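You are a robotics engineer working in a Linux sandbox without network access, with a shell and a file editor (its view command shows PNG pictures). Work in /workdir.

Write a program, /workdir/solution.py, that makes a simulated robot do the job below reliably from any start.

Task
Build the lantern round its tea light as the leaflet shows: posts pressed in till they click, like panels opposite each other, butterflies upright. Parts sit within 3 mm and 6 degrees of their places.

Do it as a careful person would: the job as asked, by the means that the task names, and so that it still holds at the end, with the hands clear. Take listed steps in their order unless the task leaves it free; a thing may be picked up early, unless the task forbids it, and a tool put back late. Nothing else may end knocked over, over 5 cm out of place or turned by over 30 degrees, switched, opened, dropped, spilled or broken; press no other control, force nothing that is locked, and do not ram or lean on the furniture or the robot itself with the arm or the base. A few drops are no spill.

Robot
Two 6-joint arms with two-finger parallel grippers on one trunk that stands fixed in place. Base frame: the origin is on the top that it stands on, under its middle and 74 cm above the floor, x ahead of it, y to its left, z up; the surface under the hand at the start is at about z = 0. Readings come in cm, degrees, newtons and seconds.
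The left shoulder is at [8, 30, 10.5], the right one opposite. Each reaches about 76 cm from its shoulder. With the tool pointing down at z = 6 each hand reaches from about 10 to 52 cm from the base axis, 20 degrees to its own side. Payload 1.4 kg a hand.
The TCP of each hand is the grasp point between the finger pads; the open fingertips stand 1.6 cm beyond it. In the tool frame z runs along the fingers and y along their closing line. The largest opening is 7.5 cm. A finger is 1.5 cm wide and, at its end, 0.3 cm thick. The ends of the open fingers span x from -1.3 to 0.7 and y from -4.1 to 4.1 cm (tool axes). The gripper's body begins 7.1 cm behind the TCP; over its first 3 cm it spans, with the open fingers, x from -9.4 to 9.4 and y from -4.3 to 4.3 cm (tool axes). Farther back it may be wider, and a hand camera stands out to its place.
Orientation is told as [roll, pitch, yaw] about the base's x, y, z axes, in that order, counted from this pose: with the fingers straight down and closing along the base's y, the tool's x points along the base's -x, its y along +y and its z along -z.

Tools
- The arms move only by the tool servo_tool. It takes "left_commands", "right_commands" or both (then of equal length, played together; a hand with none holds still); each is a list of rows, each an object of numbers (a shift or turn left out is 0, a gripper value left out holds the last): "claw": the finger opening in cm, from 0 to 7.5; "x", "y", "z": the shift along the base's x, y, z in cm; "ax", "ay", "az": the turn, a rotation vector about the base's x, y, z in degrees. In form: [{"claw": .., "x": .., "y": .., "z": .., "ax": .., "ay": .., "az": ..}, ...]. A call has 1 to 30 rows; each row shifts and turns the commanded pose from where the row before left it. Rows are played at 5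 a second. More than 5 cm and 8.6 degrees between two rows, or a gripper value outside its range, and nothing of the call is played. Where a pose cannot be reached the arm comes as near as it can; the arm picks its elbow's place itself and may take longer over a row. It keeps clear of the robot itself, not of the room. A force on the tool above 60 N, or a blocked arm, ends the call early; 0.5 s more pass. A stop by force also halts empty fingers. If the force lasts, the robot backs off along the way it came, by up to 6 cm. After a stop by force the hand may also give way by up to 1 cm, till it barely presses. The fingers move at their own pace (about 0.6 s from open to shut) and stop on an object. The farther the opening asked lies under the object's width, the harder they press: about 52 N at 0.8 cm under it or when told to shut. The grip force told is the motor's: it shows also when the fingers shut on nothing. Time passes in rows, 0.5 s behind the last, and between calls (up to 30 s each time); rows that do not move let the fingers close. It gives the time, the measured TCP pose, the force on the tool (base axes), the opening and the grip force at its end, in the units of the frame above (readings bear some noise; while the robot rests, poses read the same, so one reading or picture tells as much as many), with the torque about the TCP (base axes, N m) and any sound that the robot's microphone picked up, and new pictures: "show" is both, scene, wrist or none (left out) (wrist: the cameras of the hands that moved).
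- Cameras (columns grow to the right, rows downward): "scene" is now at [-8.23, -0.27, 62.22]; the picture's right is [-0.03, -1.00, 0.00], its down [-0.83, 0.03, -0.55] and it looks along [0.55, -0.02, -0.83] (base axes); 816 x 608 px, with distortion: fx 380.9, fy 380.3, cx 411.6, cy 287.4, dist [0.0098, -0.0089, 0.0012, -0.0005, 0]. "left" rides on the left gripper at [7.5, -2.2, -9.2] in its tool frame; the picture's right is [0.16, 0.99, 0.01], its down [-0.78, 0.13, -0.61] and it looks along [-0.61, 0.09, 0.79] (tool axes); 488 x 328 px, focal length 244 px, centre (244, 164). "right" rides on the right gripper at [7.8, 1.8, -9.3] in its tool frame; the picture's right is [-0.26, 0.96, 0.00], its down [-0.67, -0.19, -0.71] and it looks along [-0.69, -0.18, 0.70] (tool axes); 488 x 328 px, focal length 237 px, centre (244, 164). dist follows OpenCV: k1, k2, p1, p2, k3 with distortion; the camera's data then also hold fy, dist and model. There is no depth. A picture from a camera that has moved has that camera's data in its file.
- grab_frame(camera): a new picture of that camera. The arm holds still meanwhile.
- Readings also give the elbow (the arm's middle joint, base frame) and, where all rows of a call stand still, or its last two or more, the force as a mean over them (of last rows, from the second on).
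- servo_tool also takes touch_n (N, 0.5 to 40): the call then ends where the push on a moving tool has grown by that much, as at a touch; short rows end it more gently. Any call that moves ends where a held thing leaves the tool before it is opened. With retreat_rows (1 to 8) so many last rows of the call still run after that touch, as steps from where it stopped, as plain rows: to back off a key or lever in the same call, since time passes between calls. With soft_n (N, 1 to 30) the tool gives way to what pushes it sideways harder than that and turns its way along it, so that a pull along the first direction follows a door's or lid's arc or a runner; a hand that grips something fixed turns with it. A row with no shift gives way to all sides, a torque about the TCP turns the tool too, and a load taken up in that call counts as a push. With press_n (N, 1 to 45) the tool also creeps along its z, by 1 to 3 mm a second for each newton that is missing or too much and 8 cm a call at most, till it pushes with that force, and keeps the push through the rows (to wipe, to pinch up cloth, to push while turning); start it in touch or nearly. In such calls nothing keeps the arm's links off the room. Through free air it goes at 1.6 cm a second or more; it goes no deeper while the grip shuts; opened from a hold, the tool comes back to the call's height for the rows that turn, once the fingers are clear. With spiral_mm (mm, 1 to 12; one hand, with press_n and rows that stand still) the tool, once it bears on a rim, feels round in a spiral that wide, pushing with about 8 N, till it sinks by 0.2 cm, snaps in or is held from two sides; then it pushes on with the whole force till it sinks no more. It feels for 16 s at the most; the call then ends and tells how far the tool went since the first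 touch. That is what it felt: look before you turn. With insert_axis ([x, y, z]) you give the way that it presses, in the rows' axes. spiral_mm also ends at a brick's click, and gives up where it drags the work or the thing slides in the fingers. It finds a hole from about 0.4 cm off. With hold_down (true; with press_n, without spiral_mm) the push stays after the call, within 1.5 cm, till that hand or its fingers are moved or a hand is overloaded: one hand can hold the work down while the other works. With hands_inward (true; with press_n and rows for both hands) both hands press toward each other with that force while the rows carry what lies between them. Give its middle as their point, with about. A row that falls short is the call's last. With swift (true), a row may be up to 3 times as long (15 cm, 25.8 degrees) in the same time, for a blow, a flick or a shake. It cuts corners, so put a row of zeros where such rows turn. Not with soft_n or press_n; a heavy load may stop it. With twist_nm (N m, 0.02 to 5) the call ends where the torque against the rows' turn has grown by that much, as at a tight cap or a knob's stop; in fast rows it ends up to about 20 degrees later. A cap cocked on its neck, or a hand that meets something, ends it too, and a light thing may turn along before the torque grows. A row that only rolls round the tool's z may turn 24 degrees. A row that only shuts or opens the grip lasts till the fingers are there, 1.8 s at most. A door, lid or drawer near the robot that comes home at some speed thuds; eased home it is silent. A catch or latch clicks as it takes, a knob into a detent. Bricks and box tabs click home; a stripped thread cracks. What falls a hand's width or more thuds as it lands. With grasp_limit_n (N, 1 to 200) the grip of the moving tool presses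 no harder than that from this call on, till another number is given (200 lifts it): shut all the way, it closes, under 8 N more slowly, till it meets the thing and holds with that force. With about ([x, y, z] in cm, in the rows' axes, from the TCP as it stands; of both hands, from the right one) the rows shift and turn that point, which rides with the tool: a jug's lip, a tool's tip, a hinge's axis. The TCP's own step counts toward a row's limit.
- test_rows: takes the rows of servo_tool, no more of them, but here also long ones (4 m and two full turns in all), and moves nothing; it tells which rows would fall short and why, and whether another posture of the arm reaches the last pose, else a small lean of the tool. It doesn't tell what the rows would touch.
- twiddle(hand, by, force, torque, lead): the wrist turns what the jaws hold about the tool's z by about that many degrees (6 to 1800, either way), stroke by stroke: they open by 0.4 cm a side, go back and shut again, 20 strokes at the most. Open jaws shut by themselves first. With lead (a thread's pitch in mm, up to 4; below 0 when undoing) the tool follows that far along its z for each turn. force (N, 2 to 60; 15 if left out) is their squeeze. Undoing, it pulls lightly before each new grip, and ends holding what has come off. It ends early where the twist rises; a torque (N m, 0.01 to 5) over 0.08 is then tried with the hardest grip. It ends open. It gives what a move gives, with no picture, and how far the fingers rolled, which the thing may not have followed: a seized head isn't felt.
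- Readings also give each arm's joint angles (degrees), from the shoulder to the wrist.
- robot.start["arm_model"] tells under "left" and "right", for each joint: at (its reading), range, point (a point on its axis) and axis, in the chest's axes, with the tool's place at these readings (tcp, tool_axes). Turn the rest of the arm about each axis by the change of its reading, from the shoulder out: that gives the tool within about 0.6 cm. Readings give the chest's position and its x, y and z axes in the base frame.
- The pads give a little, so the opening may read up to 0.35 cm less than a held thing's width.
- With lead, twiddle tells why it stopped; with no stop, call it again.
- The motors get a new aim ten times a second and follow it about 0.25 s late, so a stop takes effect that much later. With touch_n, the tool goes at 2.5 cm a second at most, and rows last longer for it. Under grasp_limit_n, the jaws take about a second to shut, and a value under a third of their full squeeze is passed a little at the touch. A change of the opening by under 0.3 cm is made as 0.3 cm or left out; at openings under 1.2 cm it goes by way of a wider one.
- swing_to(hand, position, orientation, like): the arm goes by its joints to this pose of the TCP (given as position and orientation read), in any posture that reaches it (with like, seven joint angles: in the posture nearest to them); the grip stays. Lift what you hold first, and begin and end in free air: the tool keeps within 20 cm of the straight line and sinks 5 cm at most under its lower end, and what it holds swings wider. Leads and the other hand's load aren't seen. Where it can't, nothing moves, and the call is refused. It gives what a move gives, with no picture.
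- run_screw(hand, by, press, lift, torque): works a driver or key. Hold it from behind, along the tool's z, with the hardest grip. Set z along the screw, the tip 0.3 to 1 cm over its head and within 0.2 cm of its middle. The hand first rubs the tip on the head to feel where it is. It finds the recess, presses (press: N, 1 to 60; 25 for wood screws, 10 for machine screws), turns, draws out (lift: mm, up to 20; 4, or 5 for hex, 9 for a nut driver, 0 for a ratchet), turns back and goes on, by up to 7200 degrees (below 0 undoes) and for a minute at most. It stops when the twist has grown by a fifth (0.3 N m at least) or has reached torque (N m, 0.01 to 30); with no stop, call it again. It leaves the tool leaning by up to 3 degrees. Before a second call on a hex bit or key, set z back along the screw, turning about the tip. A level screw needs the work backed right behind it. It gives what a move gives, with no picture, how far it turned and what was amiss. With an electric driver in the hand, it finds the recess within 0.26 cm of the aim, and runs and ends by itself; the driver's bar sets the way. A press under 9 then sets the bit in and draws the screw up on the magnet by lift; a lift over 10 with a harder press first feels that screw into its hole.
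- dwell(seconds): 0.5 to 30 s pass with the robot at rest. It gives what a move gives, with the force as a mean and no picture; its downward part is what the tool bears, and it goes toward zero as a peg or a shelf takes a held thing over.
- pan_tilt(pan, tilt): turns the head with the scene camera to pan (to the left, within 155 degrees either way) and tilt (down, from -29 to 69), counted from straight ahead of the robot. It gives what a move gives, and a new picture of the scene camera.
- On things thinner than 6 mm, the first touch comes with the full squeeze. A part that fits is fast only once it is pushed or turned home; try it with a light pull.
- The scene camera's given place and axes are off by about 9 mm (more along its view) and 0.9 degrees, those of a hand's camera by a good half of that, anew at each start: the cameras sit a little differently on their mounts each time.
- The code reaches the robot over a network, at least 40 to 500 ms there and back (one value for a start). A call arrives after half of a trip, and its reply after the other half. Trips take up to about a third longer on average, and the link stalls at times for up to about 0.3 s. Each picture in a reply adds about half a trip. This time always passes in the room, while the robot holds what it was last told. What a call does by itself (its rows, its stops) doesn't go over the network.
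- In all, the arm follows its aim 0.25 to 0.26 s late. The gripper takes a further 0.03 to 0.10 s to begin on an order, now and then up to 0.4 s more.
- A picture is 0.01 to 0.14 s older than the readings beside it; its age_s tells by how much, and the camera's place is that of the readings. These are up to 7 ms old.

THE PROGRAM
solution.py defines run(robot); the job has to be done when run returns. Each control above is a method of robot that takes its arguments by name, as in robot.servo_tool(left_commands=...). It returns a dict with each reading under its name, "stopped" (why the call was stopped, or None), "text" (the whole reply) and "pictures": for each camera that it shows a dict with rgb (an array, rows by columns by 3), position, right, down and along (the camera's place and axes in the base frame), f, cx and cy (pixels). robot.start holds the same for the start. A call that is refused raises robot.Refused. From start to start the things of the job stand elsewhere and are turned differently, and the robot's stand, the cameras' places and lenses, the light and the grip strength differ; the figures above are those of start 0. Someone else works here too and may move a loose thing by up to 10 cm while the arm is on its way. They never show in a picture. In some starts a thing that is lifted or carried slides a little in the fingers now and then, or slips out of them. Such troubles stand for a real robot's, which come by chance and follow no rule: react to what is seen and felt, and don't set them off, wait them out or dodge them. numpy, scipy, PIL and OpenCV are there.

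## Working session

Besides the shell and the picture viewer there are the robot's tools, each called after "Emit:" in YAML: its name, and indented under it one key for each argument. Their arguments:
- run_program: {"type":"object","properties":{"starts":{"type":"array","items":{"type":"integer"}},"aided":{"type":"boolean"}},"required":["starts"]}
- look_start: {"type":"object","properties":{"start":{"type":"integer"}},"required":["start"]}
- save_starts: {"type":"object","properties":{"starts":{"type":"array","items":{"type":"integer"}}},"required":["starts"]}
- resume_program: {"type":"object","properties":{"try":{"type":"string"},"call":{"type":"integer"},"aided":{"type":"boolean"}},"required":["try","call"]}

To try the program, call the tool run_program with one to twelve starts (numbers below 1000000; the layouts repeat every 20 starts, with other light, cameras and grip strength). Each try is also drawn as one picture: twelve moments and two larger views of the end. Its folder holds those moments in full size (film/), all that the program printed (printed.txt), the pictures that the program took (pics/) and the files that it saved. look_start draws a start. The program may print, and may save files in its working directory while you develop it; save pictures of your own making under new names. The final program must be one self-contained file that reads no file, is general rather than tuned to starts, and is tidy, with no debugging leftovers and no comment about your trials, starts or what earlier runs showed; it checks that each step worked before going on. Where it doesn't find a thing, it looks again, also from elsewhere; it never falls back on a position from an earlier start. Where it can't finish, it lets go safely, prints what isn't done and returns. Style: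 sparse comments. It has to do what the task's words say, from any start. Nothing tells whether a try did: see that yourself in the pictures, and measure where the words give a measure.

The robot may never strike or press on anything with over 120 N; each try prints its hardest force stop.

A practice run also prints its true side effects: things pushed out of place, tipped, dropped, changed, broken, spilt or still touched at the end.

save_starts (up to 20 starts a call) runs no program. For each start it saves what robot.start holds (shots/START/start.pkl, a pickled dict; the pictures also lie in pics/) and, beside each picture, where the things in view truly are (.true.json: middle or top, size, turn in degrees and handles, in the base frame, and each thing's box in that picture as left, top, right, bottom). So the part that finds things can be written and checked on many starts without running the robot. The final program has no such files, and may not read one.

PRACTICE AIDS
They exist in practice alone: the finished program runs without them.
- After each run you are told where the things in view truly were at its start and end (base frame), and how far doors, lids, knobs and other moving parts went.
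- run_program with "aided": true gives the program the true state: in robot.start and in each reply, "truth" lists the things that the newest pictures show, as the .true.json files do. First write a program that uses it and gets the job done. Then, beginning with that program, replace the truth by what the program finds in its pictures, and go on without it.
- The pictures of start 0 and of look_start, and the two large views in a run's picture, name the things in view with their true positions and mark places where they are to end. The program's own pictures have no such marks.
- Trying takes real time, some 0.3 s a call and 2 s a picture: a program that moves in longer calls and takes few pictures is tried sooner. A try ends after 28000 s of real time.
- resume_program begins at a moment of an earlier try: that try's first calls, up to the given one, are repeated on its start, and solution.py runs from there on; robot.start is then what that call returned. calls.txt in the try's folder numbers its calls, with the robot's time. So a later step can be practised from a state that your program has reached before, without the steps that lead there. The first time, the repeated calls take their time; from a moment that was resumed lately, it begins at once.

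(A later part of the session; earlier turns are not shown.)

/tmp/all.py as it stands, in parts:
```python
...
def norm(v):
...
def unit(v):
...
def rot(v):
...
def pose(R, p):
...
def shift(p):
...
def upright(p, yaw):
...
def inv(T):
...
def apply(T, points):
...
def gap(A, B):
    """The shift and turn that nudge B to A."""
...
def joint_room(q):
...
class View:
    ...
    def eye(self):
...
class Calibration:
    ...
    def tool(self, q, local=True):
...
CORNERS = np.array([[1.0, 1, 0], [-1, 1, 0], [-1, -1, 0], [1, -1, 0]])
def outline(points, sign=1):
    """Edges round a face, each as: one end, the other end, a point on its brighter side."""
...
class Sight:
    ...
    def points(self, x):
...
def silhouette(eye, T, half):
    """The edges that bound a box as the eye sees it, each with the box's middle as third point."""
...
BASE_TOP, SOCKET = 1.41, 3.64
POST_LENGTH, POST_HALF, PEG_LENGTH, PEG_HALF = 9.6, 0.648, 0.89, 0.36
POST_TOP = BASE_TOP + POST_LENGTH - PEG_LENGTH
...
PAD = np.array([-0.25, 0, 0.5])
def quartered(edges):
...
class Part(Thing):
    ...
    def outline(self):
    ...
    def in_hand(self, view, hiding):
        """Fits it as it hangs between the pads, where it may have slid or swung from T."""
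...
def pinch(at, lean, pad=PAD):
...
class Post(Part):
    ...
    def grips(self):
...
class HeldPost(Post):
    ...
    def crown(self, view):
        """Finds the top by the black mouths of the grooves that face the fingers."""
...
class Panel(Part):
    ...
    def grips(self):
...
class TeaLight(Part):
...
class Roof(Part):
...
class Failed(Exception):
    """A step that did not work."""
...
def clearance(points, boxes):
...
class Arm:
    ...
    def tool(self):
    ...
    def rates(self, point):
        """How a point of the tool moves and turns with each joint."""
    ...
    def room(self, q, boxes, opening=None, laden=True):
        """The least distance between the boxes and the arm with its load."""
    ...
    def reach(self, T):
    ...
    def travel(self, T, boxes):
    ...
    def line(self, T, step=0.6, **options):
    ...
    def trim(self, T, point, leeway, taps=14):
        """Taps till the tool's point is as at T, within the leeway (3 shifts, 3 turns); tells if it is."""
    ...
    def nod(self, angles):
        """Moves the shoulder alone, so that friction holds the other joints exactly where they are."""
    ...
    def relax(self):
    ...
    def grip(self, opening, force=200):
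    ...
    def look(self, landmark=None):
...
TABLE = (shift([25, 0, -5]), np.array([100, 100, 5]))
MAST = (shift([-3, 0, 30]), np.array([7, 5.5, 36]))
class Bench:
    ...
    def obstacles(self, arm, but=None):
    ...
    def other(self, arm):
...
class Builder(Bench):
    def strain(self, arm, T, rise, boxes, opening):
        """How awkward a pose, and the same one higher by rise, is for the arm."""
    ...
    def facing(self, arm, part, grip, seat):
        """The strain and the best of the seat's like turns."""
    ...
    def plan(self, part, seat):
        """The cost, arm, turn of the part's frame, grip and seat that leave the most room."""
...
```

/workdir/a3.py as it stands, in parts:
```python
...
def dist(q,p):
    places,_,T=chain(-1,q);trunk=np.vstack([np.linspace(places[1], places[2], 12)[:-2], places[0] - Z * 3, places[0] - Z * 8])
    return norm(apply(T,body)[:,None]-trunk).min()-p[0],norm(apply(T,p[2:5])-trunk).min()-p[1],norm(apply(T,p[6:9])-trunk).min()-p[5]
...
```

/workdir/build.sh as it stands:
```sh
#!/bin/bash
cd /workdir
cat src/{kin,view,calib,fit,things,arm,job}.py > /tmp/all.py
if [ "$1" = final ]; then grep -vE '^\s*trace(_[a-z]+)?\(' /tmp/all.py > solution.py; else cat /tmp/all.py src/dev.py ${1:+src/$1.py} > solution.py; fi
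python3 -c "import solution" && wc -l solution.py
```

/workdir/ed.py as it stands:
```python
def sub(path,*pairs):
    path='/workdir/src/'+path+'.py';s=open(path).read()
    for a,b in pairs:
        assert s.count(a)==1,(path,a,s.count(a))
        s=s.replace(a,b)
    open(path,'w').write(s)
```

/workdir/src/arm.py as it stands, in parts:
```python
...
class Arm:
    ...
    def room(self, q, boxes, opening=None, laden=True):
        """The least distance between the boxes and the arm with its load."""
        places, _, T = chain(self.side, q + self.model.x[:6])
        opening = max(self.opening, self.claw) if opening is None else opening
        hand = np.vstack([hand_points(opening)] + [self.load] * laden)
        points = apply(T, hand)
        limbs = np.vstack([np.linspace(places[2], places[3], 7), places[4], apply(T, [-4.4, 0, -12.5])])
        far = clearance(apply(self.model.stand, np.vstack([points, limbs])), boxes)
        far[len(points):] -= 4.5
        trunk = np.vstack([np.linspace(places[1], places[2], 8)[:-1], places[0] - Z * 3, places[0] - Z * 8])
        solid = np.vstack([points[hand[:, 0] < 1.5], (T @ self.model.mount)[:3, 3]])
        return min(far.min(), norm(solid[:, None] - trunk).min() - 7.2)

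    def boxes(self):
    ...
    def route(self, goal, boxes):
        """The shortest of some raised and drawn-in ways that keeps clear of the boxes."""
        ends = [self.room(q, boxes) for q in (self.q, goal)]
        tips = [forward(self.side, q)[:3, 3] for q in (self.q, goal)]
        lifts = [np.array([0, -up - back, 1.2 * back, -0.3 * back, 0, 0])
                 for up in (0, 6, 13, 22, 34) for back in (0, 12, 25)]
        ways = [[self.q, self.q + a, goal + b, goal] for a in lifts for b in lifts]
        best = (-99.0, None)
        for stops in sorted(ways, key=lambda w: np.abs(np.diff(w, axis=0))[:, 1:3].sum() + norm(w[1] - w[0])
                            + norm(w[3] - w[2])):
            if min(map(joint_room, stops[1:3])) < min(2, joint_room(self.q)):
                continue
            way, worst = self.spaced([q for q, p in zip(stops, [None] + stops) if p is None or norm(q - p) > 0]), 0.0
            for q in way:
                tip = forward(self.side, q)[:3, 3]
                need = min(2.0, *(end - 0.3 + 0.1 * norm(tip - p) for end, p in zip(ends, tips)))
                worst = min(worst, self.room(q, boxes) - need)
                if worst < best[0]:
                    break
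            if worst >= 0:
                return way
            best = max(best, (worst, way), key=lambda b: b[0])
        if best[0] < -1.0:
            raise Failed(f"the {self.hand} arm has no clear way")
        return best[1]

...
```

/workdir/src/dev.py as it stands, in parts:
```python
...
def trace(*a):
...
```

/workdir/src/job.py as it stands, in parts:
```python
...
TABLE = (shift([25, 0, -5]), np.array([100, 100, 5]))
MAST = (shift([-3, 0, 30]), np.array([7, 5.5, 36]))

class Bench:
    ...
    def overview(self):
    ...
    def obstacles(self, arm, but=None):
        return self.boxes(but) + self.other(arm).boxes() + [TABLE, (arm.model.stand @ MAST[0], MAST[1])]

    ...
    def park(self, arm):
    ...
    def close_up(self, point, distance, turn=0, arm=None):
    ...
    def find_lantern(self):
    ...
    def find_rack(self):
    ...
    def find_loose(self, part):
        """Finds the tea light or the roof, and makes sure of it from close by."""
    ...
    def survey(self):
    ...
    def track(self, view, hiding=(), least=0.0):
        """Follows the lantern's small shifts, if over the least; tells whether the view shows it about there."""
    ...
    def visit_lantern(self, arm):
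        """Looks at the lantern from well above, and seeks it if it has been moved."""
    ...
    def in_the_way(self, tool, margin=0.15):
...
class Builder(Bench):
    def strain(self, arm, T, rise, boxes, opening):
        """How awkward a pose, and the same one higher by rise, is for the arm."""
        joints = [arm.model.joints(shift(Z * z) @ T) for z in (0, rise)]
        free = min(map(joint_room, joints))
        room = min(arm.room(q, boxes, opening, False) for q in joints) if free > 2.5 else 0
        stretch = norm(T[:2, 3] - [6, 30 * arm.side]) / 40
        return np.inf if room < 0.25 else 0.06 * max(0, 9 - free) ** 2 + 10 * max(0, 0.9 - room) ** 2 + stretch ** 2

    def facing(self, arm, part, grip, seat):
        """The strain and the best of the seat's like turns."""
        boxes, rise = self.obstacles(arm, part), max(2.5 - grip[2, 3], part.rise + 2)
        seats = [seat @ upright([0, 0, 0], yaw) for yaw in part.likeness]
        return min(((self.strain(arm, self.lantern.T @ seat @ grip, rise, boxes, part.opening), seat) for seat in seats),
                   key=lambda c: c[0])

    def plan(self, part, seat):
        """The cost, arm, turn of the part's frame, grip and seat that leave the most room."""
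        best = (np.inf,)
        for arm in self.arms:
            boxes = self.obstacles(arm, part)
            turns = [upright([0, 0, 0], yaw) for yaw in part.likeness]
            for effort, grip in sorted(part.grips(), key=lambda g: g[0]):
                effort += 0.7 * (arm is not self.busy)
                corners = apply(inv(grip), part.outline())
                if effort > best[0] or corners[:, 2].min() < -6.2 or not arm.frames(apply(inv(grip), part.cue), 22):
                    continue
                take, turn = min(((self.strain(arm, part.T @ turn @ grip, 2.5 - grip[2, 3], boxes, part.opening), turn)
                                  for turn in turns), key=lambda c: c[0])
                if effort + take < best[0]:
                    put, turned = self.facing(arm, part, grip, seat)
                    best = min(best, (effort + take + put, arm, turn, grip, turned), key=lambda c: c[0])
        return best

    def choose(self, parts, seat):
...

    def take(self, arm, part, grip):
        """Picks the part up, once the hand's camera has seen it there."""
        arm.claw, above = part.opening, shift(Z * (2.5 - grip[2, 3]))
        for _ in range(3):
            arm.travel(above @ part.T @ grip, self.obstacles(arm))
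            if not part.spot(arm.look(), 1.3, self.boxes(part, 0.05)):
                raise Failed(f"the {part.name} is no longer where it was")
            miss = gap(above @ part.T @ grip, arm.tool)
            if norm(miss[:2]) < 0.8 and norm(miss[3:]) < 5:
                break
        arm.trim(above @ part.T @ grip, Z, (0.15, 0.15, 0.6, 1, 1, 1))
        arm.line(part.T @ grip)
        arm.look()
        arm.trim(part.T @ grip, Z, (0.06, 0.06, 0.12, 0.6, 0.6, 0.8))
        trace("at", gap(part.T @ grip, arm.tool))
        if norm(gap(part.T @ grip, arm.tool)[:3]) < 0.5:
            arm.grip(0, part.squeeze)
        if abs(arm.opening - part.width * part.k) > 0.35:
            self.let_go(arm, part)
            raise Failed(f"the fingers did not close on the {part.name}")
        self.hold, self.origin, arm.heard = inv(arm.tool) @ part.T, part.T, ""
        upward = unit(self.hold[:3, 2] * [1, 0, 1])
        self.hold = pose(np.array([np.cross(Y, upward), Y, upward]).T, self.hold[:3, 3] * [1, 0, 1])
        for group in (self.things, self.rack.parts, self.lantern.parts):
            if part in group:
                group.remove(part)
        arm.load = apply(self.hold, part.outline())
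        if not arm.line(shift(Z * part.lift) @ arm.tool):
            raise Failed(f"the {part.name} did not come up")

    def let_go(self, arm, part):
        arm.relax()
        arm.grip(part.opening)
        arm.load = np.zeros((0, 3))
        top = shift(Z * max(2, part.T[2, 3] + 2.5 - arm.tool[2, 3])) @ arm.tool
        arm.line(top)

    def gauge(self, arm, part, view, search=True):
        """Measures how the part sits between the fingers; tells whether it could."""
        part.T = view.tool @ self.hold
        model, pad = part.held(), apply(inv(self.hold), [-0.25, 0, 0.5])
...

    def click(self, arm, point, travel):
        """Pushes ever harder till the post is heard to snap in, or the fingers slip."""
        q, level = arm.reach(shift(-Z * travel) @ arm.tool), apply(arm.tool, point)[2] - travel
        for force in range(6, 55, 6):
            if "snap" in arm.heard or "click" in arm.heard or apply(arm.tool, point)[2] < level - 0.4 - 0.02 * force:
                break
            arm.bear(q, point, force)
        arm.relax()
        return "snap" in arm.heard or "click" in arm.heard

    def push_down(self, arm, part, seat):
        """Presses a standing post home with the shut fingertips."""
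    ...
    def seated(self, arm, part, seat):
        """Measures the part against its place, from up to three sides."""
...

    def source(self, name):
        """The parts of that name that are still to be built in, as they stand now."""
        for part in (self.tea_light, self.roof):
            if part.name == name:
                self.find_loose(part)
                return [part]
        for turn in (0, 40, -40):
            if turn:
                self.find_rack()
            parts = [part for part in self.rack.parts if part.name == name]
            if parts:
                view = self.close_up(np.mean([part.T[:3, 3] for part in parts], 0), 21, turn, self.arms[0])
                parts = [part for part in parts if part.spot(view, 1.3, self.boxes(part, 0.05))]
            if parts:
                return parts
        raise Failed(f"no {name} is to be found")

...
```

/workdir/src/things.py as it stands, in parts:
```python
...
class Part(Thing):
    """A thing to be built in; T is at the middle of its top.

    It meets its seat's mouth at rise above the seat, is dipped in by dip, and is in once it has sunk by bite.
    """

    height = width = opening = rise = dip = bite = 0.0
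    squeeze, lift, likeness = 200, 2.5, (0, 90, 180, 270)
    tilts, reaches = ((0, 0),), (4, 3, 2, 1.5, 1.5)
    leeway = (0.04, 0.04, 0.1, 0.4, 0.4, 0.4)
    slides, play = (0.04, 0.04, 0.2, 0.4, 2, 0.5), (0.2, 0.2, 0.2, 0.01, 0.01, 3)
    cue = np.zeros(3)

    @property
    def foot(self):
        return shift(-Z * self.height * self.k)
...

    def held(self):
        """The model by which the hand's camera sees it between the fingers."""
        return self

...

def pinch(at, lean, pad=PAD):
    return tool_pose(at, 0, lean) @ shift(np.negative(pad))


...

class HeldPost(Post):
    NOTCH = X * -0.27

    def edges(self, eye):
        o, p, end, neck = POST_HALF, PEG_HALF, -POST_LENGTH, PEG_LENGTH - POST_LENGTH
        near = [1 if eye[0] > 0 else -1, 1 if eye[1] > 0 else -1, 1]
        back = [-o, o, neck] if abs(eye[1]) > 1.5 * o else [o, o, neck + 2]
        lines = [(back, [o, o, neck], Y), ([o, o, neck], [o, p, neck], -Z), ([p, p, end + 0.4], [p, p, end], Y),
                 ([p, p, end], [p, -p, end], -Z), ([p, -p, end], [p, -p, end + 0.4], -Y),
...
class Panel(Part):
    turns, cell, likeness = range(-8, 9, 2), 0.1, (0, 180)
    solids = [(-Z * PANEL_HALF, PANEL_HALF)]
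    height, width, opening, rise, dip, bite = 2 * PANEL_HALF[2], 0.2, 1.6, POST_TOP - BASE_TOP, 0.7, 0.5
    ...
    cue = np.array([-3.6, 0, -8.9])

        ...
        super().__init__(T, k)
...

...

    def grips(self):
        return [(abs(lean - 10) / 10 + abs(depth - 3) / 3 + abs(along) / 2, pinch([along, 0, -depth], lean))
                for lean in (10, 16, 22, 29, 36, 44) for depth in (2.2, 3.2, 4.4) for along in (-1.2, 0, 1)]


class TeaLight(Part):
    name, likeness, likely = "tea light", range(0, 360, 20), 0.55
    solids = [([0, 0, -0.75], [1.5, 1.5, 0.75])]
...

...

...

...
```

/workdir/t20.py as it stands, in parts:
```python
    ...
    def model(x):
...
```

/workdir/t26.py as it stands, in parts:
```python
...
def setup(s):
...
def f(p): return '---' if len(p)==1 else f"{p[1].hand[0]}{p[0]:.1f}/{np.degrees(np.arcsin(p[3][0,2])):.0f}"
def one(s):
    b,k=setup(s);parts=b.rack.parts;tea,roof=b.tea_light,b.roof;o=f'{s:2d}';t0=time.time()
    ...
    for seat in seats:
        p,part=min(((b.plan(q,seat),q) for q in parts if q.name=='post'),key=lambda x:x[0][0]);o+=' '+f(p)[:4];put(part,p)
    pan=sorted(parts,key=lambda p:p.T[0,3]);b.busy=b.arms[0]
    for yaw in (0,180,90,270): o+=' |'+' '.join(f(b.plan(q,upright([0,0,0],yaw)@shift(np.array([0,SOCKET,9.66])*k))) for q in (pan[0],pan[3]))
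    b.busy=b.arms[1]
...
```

```bash
cd /workdir && python3 - <<'E'
from ed import sub
sub('arm',("""        solid = np.vstack([points[hand[:, 0] < 1.5], (T @ self.model.mount)[:3, 3]])
        return min(far.min(), norm(solid[:, None] - trunk).min() - 7.2)
""","""        body, camera = points[hand[:, 0] < 1.5], apply(T, self.model.told_mount[:3, 3] + [0.3, 0, -2.8])
        return min(far.min(), norm(body[:, None] - trunk).min() - 5.7, norm(camera - trunk).min() - 6.9)
"""),("np.linspace(places[1], places[2], 8)[:-1]","np.linspace(places[1], places[2], 12)[:-2]"))
sub('job',("MAST = (shift([-3, 0, 30]), np.array([7, 5.5, 36]))","MAST = [(np.eye(4), [5.7, 5.7, 4]), (np.eye(4), [4, 4, 11]), (shift([-8, 0, 30]), [10, 4, 36])]"),
("self.boxes(but) + self.other(arm).boxes() + [TABLE, (arm.model.stand @ MAST[0], MAST[1])]","[*self.boxes(but), *self.other(arm).boxes(), TABLE, *((arm.model.stand @ T, half) for T, half in MAST)]"),
('''    def strain(self, arm, T, rise, boxes, opening):
        """How awkward a pose, and the same one higher by rise, is for the arm."""
        joints = [arm.model.joints(shift(Z * z) @ T) for z in (0, rise)]
''','''    def strain(self, arm, T, heights, boxes, opening):
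        """How awkward a pose is for the arm when raised by these heights."""
        joints = [arm.model.joints(shift(Z * z) @ T) for z in heights]
'''),
('''        """The strain and the best of the seat's like turns."""
        boxes, rise = self.obstacles(arm, part), max(2.5 - grip[2, 3], part.rise + 2)
        seats = [seat @ upright([0, 0, 0], yaw) for yaw in part.likeness]
        return min(((self.strain(arm, self.lantern.T @ seat @ grip, rise, boxes, part.opening), seat) for seat in seats),
                   key=lambda c: c[0])
''','''        """The cost, the best of the seat's like turns, and how far above it the fingers have to open."""
        boxes, rise = self.obstacles(arm, part), max(2.5 - grip[2, 3], part.rise + 1.5)
        seats = [seat @ upright([0, 0, 0], yaw) for yaw in part.likeness]
        return min(((self.strain(arm, self.lantern.T @ seat @ grip, (early, rise), boxes, part.opening) + early,
                     seat, early) for seat in seats for early in part.glides), key=lambda c: c[0])
'''),
('''                take, turn = min(((self.strain(arm, part.T @ turn @ grip, 2.5 - grip[2, 3], boxes, part.opening), turn)
''','''                take, turn = min(((self.strain(arm, part.T @ turn @ grip, (0, 2.5 - grip[2, 3]), boxes, part.opening), turn)
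'''),("put, turned = self","put, turned, _ = self"))
sub('things',("    squeeze, lift, likeness = 200, 2.5, (0, 90, 180, 270)","    squeeze, lift, likeness, glides = 200, 2.5, (0, 90, 180, 270), (0,)"),
("    turns, cell, likeness = range(-8, 9, 2), 0.1, (0, 180)","    turns, cell, likeness, glides = range(-8, 9, 2), 0.1, (0, 180), (0, 0.7, 1.4, 2.1, 2.8, 3.5)"),
("""        return [(abs(lean - 10) / 10 + abs(depth - 3) / 3 + abs(along) / 2, pinch([along, 0, -depth], lean))
                for lean in (10, 16, 22, 29, 36, 44) for depth in (2.2, 3.2, 4.4) for along in (-1.2, 0, 1)]""",
"""        return [(abs(lean - 10) / 15 + abs(depth - 3.2) / 2 + abs(along) / 3, pinch([along, 0, -depth], lean))
                for lean in (-32, -22, -10, 2, 10, 16, 22, 29, 36, 44, 52) for depth in (2.2, 3.2, 4.4)
                for along in (-2.2, -1.2, 0)]"""))
s=open('t26.py').read()
s=s.replace("""' '.join(f(b.plan(q,upright([0,0,0],yaw)@shift(np.array([0,SOCKET,9.66])*k))) for q in (pan[0],pan[3]))""","""' '.join(g(b,q,b.plan(q,upright([0,0,0],yaw)@shift(np.array([0,SOCKET,9.66])*k))) for q in (pan[0],pan[3]))""")
s=s.replace("def one(s)","def g(b,q,p): return f(p)+('' if len(p)==1 else f\"/{-apply(p[3],PAD)[2]:.0f}/{b.facing(p[1],q,p[3],p[4])[2]}\")\ndef one(s)").replace("o+=' '+f(p)[:4];","o+=f(p)[0];")
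open('t26.py','w').write(s)
E
time python3 t26.py
```

```text
 0 tea r2.1/3++ postsllll |l2.5/22/2/0 l2.9/22/2/0 |l2.0/16/2/0 l2.4/16/2/0 |l2.1/16/2/0 l2.5/16/2/0 |l2.9/22/3/0 l3.2/22/3/0 roof r1.1/10
 1 tea r1.7/3++ postsrrrr |r4.2/16/3/1.4 l2.8/22/3/0 |r4.1/16/3/1.4 l5.3/29/3/0.7 |r3.7/10/2/0.7 l2.7/22/3/0 |r3.7/10/2/0.7 l3.0/22/3/0 roof r0.8/10
 2 tea r2.3/3++ postsllll |r4.5/22/2/0 r7.1/36/2/1.4 |r4.4/22/2/0 r7.0/36/2/1.4 |l2.2/16/2/0 l2.5/16/2/0 |l2.2/16/2/0 l2.5/16/2/0 roof r1.7/10
 3 tea r2.4/3++ postsllll |l2.7/22/3/0 l2.9/22/3/0 |r4.2/22/3/0 l6.5/22/4/1.4 |l1.9/16/2/0 l2.1/16/2/0 |l2.0/16/2/0 l2.2/16/2/0 roof r1.4/10
 4 tea r2.1/3++ postsllll |l2.0/16/2/0 l2.5/16/2/0 |l2.2/16/2/0 l2.6/16/2/0 |l3.1/22/3/0 l3.6/22/3/0 |l2.1/16/2/0 l2.5/16/2/0 roof r1.7/10
 5 tea ---+- postsrrrr |r3.3/16/2/0 r3.8/22/2/0 |r3.4/16/2/0 r3.9/22/2/0 |r3.6/22/2/0 r3.8/22/2/0 |r3.6/16/2/0 r3.9/22/2/0 roof r0.6/10
 6 tea r2.0/3++ postsllll |l2.2/16/2/0 l2.5/16/2/0 |l2.2/16/2/0 l2.6/16/2/0 |l3.0/22/3/0.7 l3.3/22/3/0.7 |r6.3/16/2/2.1 r7.7/22/3/3.5 roof r0.9/10
 7 tea r1.9/3++ postsrrrr |r3.6/16/2/0 r4.1/22/2/0 |r3.5/16/2/0 r4.0/22/2/0 |r3.7/16/2/0 r3.9/22/2/0 |r4.2/22/3/0.7 r4.4/22/3/0.7 roof r1.0/10
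 8 tea r4.3/-16+- postsrrrr |r4.0/16/3/1.4 r4.1/16/3/1.4 |r4.2/16/3/0.7 r4.3/16/3/0.7 |l2.5/22/3/0 l2.9/22/3/0 |l2.2/16/2/0 l2.5/16/2/0 roof r0.7/10
 9 tea r1.8/3++ postsllll |l2.4/22/3/0 l2.9/22/3/0 |l3.6/29/2/0 l4.1/29/2/0 |l2.4/22/3/0 l2.9/22/3/0 |l2.9/22/3/0 l3.4/22/3/0 roof r1.2/10
10 tea r2.4/3++ postsllll |l2.2/16/2/0 l2.6/16/2/0 |l2.1/16/2/0 l2.5/16/2/0 |l4.8/22/4/1.4 l5.2/22/4/1.4 |l2.3/22/2/0 l2.7/22/2/0 roof r1.8/10
11 tea r2.0/3++ postsllll |r7.4/22/4/1.4 l2.3/16/2/0 |r4.1/22/3/0 l2.7/22/3/0 |r3.6/16/2/0 l2.5/22/3/0 |r3.7/16/2/0 r4.3/22/3/0 roof r1.4/10
12 tea r1.9/3++ postsrrrr |l2.8/22/3/0 l3.2/22/3/0 |r3.5/16/2/0 r4.1/22/3/0 |r3.4/16/2/0 r4.0/22/3/0 |l2.8/22/3/0 l3.2/22/3/0 roof r1.2/10
13 tea r2.4/3++ postsllll |l2.2/16/2/0 l2.4/16/2/0 |l2.1/16/2/0 l2.3/16/2/0 |l2.6/22/3/0.7 l2.8/22/3/0.7 |r5.6/29/2/0.7 l7.8/29/4/2.8 roof r1.8/10
14 tea r2.2/3++ postsllll |l2.6/22/3/0 l2.8/22/3/0 |r3.4/16/2/0 r4.1/22/2/0 |l2.2/16/2/0 l2.4/16/2/0 |l2.7/22/3/0 l2.9/22/3/0 roof r1.5/10
15 tea r2.0/3++ postsllll |l2.8/22/3/0 l3.0/22/3/0 |l2.5/22/3/0 l2.7/22/3/0 |l2.6/22/3/0 l2.8/22/3/0 |l3.3/22/3/0 l3.5/22/3/0 roof r1.0/10
16 tea r2.1/3++ postsllll |r6.0/22/4/1.4 r9.2/36/3/3.5 |r6.0/22/4/1.4 r9.2/36/3/3.5 |l2.9/22/2/0 l3.3/22/2/0 |l2.9/22/2/0 l3.2/22/2/0 roof r1.2/10
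17 tea r2.0/3++ postsllll |l2.8/22/3/0 l3.2/22/3/0 |l2.0/22/3/0 l2.4/22/3/0 |l1.9/16/2/0 l2.2/16/2/0 |l2.0/16/2/0 l2.4/16/2/0 roof r1.0/10
19 tea r2.0/3++ postsllll |l3.8/10/3/0.7 l4.1/10/3/0.7 |l3.4/10/2/0.7 l3.8/10/2/0.7 |r4.4/22/3/0.7 r6.0/29/3/0.7 |r4.5/22/3/0.7 l5.1/16/4/2.1 roof r1.1/10
real	2m9.305s
user	4m1.428s
sys	0m0.418s
```

```bash
cd /workdir && cat > a7.py <<'E'
from t26 import *
def why(b,arm,T,op,part):
    q=arm.model.joints(T)
    if q is None: return 'len'
    names=[t.name for w in b.things for t in (w,*w.parts) if t is not part for _ in t.boxes()]+['arm']*7+['table']+['mast']*3
    r=[arm.room(q,[bx],op) for bx in b.obstacles(arm,part)];i=np.argmin(r)
    return f"{r[i]:.1f} {names[i] if r[i]<max(r) else 'self'}"
b,k=setup(5)
for e,g in b.tea_light.grips()[:5]:
    print('tea R',round(np.degrees(np.arcsin(g[0,2]))),[(yaw,*[why(b,b.arms[1],upright(b.tea_light.T[:3,3]+Z*z,yaw)@g,5.2,b.tea_light) for z in (0,2.1)]) for yaw in (-20,-30,-40,-50,-60)])
E
python3 a7.py
```

```text
tea R -37 [(-20, '-0.4 roof', '-0.7 roof'), (-30, '-0.3 roof', '-0.3 roof'), (-40, '-0.1 roof', '-0.3 roof'), (-50, '0.1 roof', '0.5 self'), (-60, '0.2 self', '0.3 self')]
tea R -31 [(-20, '-0.9 self', '-0.7 self'), (-30, '-0.4 self', '-0.2 self'), (-40, '-0.5 roof', '0.2 roof'), (-50, '0.5 self', '0.5 self'), (-60, '0.2 self', '-0.0 self')]
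tea R -24 [(-20, '-1.5 self', '-1.1 self'), (-30, '-0.8 self', '-0.4 self'), (-40, '-0.4 roof', '0.3 self'), (-50, '0.5 self', '0.2 self'), (-60, '0.0 self', '-0.7 self')]
tea R -16 [(-20, '-2.1 self', '-1.7 self'), (-30, '-1.2 self', '-0.8 self'), (-40, '-0.2 self', '0.1 self'), (-50, '-0.1 self', '-0.6 self'), (-60, '-0.9 self', '-1.4 self')]
tea R -7 [(-20, '-2.6 self', '-2.1 self'), (-30, '-1.4 self', '-0.9 self'), (-40, '-0.6 self', '-0.7 self'), (-50, '-1.3 self', '-1.6 self'), (-60, '-2.0 self', '-2.4 self')]
```

```bash
cd /workdir && python3 - <<'E'
from ed import sub
sub('things',('"tea light", range(0, 360, 20)','"tea light", range(0, 360, 6)'),
('''    def held(self):
        return HeldPost(self.T, self.k)
''','''    def confirm(self, view, hiding):
        flanks = Flanks(self.T, self.k).fit([view], None, hiding, reaches=(1.5,))
        trace("flanks", flanks.share, flanks.count)
        return super().confirm(view, hiding) or flanks.share > 0.6

    def held(self):
        return HeldPost(self.T, self.k)
'''),
('''class HeldPost(Post):''','''class Flanks(Post):
    spread = (0.03, 0.03, 0.002, 0.3, 0.3, 0.5)

    def edges(self, eye):
        edges = silhouette(eye, shift(-Z * 3.5), [POST_HALF, POST_HALF, 3.5])
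        return [("colour", edges[edges[:, 0, 2] != edges[:, 1, 2]])]


class HeldPost(Post):'''),
('''

def pinch(''','''
    def confirm(self, view, hiding):
        """Tells whether the part still stands where it was seen, and refines that."""
        return self.spot(view, 1.3, hiding)


def pinch('''))
sub('arm',("for back in (0, 12, 25)]","for back in (0, 12, 25, -15)]"))
sub('job',("np.inf if room < 0.25","np.inf if room < 0.15"),("boxes, part.opening) + early,","boxes, part.opening)\n                     + early + (early > 0),"))
s=open('src/job.py').read()
def repl(start,end,new):
    global s
    a=s.index(start);b=s.index(end,a) if end else len(s)
    s=s[:a]+new+s[b:]
repl('    def take(','    def click(','''    def take(self, arm, part, grip):
        """Picks the part up, once the hand's camera has seen it there."""
        arm.claw, above = part.opening, shift(Z * (2.5 - grip[2, 3]))
        for _ in range(3):
            arm.travel(above @ part.T @ grip, self.obstacles(arm))
            if not part.confirm(arm.look(), self.boxes(part, 0.05)):
                raise Failed(f"the {part.name} is no longer where it was")
            miss = gap(above @ part.T @ grip, arm.tool)
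            if norm(miss[:2]) < 0.8 and norm(miss[3:]) < 5:
                break
        arm.trim(above @ part.T @ grip, Z, (0.15, 0.15, 0.6, 1, 1, 1))
        arm.line(part.T @ grip)
        arm.look()
        arm.trim(part.T @ grip, Z, (0.06, 0.06, 0.12, 0.6, 0.6, 0.8))
        trace("at", gap(part.T @ grip, arm.tool))
        if norm(gap(part.T @ grip, arm.tool)[:3]) < 0.5:
            arm.grip(0, part.squeeze)
        if abs(arm.opening - part.width * part.k) > 0.35:
            self.let_go(arm, part)
            raise Failed(f"the fingers did not close on the {part.name}")
        self.held, self.hold, self.origin, arm.heard = part, inv(arm.tool) @ part.T, part.T, ""
        upward = unit(self.hold[:3, 2] * [1, 0, 1])
        self.hold = pose(np.array([np.cross(Y, upward), Y, upward]).T, self.hold[:3, 3] * [1, 0, 1])
        self.pad = apply(inv(self.hold), PAD)
        for group in (self.things, self.rack.parts, self.lantern.parts):
            if part in group:
                group.remove(part)
        arm.load = apply(self.hold, part.outline())
        if not arm.line(shift(Z * part.lift) @ arm.tool):
            raise Failed(f"the {part.name} did not come up")

    def let_go(self, arm, part):
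        arm.relax()
        arm.grip(part.opening)
        self.held, arm.load = None, np.zeros((0, 3))
        arm.line(shift(Z * max(1.5, part.T[2, 3] + 2.5 - arm.tool[2, 3])) @ arm.tool)

    def hang(self, arm, T):
        self.held.T, self.hold = T, inv(arm.tool) @ T
        arm.load = apply(self.hold, self.held.outline())

    def gauge(self, arm, part, view):
        """Measures how the part sits between the fingers; tells whether it could."""
        part.T = view.tool @ self.hold @ shift((apply(inv(self.hold), PAD) - self.pad) * X)
        fit = part.held().in_hand(view, self.boxes(margin=0.05))
        trace("gauge", fit.share, fit.count, gap(inv(view.tool @ self.hold) @ fit.T, np.eye(4)))
        if fit.share < 0.6 or fit.count < 10:
            return False
        self.hang(arm, fit.T)
        return True

    def backdrops(self, arm, part, seat):
        """Poses from which the held part shows well: for a post, against the bare base."""
        T = self.lantern.T @ shift(Z * part.rise * part.k) @ seat @ inv(self.hold)
        if not isinstance(part, Post):
            return [shift([x, 0, 1.5]) @ T for x in (0, -1, -2)]
        tip, boxes, poses = apply(T @ self.hold @ part.foot, [-0.5, 0, 0.5]), self.obstacles(arm), []
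        ray = tip - (T @ arm.model.mount)[:3, 3]
        others = [box for other in self.lantern.parts for box in other.boxes()]
        for spot in apply(self.lantern.T, quartered([[3.6, y, BASE_TOP] for y in (-1.7, 0, 1.7)]) * part.k):
            move = spot + ray * 2.8 / ray[2] - tip
            q = arm.model.joints(shift(move) @ T)
            if joint_room(q) > 2 and arm.room(q, boxes) > 0.9:
                sight = clearance(np.linspace(spot, spot - ray, 40), others).min()
                poses.append((norm(move) / 5 + 4 * max(0, 1.2 - sight), shift(move) @ T))
        return [T for _, T in sorted(poses, key=lambda p: p[0])[:3]]

    def inspect(self, arm, part, seat):
        for T in self.backdrops(arm, part, seat):
            arm.travel(T, self.obstacles(arm))
            if self.watch(arm, part, True):
                return
        raise Failed(f"the {part.name} is not to be seen in the fingers")

    def watch(self, arm, part, backed=False):
        """Looks where the lantern is; tells whether it is known how the part sits in the fingers."""
        view = arm.look()
        if not (self.track(view, self.in_the_way(view.tool))
                or self.track(self.overview(), self.in_the_way(view.tool, 0.3) + arm.boxes(), 0.17)):
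            raise Failed("the lantern is no longer where it was")
        return self.steady(arm, part, view, backed)

    def steady(self, arm, part, view, backed=False):
        if backed or not isinstance(part, Post):
            return self.gauge(arm, part, view)
        T = HeldPost(view.tool @ self.hold, part.k).crown(view)
        slide = norm(gap(T, view.tool @ self.hold))
        trace("crown", slide)
        if slide > 0.15:
            self.hang(arm, T)
        return slide <= 0.15

    def hover(self, arm, part, target):
        """Brings the part's foot to the target, given in the lantern's frame; false if the part's hold is in doubt."""
        def goal(height=0.0):
            return shift(Z * height) @ self.lantern.T @ target @ inv(self.hold @ part.foot)

        if norm(gap(goal(), arm.tool)[:2]) > 1:
            arm.travel(goal(1.0), self.obstacles(arm))
            if not self.watch(arm, part):
                return False
        for _ in range(5):
            foot = self.hold @ part.foot
            miss = gap(goal() @ foot, arm.tool @ foot)
            if (np.abs(miss) < 1.5 * np.array(part.leeway)).all():
                break
            if norm(miss[:3]) > 0.5 or norm(miss[3:]) > 2 or miss[2] > 0.2:
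                arm.line(goal(0.25))
            arm.trim(goal(), foot[:3, 3], part.leeway)
            if not self.watch(arm, part):
                return False
        return norm(gap(goal() @ foot, arm.tool @ foot)[:2]) < 0.2

    def enter(self, arm, part, seat):
        """Dips the part into the mouth of its seat, feeling round where it does not go in at once."""
        mouth = shift(Z * part.rise * part.k) @ seat @ part.foot
        bias, misses, sure = np.zeros(3), 0, False

        def depth():
            return (self.lantern.T @ mouth - arm.tool @ self.hold @ part.foot)[2, 3]

        for _ in range(14):
            if not sure:
                self.inspect(arm, part, seat)
            rate = arm.rates((self.hold @ part.foot)[:3, 3])[:3, 1]
            feel = rot(Z * 137.5 * misses)[0] * 0.05 * np.sqrt(max(0, misses - 1))
            sure = self.hover(arm, part, shift((0.25 * rate / rate[2] + bias + feel) @ self.lantern.T[:3, :3]) @ mouth)
            trace("HOVER", sure, 10 * gap(inv(self.lantern.T @ mouth) @ arm.tool @ self.hold @ part.foot, np.eye(4)))
            if sure:
                for extra in (1.3, 1.8):
                    if depth() < part.bite + 0.05:
                        angle = (part.dip - depth()) / -rate[2] + extra
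                        arm.nod([*np.linspace(1.2, angle, 4), angle, angle])
                sure = self.watch(arm, part)
                trace("DIP", part.name, misses, 10 * gap(inv(self.lantern.T @ mouth) @ arm.tool @ self.hold @ part.foot, np.eye(4)), arm.force)
                if depth() > part.bite and (isinstance(part, Post) or self.lower(arm, part, seat)):
                    return
                if isinstance(part, Post) and abs(depth()) < 0.4:
                    # Touch tells what the picture cannot: how far along the line of sight the peg is.
                    ray = (arm.tool @ (self.hold @ part.foot - arm.model.mount))[:3, 3]
                    bias = -depth() * ray / ray[2]
                misses += 1
                sure = sure and misses % 3 > 0
            arm.relax()
            arm.line(shift(Z * max(0.3, depth() + 0.6)) @ arm.tool)
        raise Failed(f"the {part.name} does not go in")

    def lower(self, arm, part, seat):
        """Slides the part down in stages, as far as the hand has room; tells whether it went freely."""
        def left():
            return (arm.tool @ self.hold - self.lantern.T @ seat)[2, 3]

        T, boxes = self.lantern.T @ seat @ inv(self.hold), self.obstacles(arm)
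        early = next((z for z in part.glides if arm.room(arm.reach(shift(Z * z) @ T), boxes, part.opening, False) > 0.2),
                     part.glides[-1])
        for height in np.linspace(left(), early or -0.35, int(abs(left() - early) / 1.6) + 2)[1:]:
            arm.line(shift(Z * height) @ T)
            trace("lower", height, left(), arm.force)
            if left() > max(height, -0.2) + 0.6:
                return False
        return True

''')
repl('    def source(',None,'''    def source(self, parts):
        """Those of the parts that a close look finds, as they stand now."""
        if parts[0] in (self.tea_light, self.roof):
            self.find_loose(parts[0])
            return parts
        for turn in (0, 40, -40):
            if turn:
                self.find_rack()
            middle = np.mean([part.T[:3, 3] for part in parts], 0)
            view = self.close_up(middle, 21, turn, None if turn else self.busy)
            found = [part for part in parts if part.spot(view, 1.3, self.boxes(part, 0.05))]
            if found:
                return found
        raise Failed(f"no {parts[0].name} is to be found")

    def build_in(self, parts, seat):
        """Builds one of the parts in."""
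        if not self.held:
            arm, part, grip = self.choose(self.source(parts), seat)
            if part is self.roof:
                self.visit_lantern(arm)
            self.take(arm, part, grip)
        arm, part = self.busy, self.held
        if part is not self.roof:
            self.steady(arm, part, self.visit_lantern(arm))
        elif not self.track(self.overview(), self.in_the_way(arm.tool) + arm.boxes(), 0.17):
            self.find_lantern()
        seat = self.facing(arm, part, inv(self.hold), seat)[1]
        self.enter(arm, part, seat)
        clicked = not isinstance(part, Post) or self.click(
            arm, (self.hold @ part.foot)[:3, 3], (arm.tool @ self.hold)[2, 3] - seat[2, 3])
        part.T = self.lantern.T @ seat
        self.lantern.parts.append(part)
        self.let_go(arm, part)
        if not clicked and not self.push_down(arm, part, seat):
            raise Failed("the post did not click")
        if not self.seated(arm, part, seat):
            raise Failed(f"the {part.name} is not in its place")

    def panel_steps(self):
        """Gives each panel its side, like ones opposite, as suits the arms best."""
        panels = sorted(self.rack.parts, key=lambda part: part.colour != "teal")
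        sides = [upright([0, 0, 0], yaw) @ shift(np.array([0, SOCKET, BASE_TOP + Panel.height]) * self.lantern.k)
                 for yaw in (0, 90, 180, 270)]
        costs = np.array([[min(99, self.plan(panel, side)[0]) for side in sides] for panel in panels])
        orders = [np.array([a, a + 2, a + b, a + b + 2]) % 4 for a in range(4) for b in (1, 3)]
        order = min(orders, key=lambda order: np.sum(costs[range(4), order] ** 2))
        return [([panel], sides[k]) for panel, k in zip(panels, order)]

    def steps(self):
        k = self.lantern.k
        yield [self.tea_light], shift(Z * (BASE_TOP + TeaLight.height) * k)
        sockets = [shift((corner * SOCKET + Z * POST_TOP) * k) for corner in CORNERS]
        for socket in sorted(sockets, key=lambda T: -norm((self.lantern.T @ T)[:2, 3] - [0, 20])):
            yield [part for part in self.rack.parts if isinstance(part, Post)], socket
        yield from self.panel_steps()
        yield [self.roof], shift(Z * (POST_TOP - Roof.rise + Roof.height) * k)

    def build(self, done):
        self.survey()
        for parts, seat in self.steps():
            self.build_in(parts, seat)
            done.append(parts[0].name)
            trace("DONE", parts[0].name, self.busy.reply["t"])
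        for arm in self.arms:
            self.park(arm)


def run(robot):
    done = []
    Builder(robot).build(done)
''')
open('src/job.py','w').write(s)
E
./build.sh; python3 t26.py 5 8
```

```text
1783 solution.py
 5 tea r8.4/-31+- postsrrrr |r3.3/16/2/0 r3.8/22/2/0 |r3.4/16/2/0 r3.9/22/2/0 |r3.6/22/2/0 r3.8/22/2/0 |r3.6/16/2/0 r3.9/22/2/0 roof r0.6/10
 8 tea r4.3/-16+- postsrrrr |r4.1/16/3/0 r4.2/16/3/0 |r4.2/16/3/0 r4.3/16/3/0 |l2.5/22/3/0 l2.9/22/3/0 |l2.2/16/2/0 l2.5/16/2/0 roof r0.7/10
```

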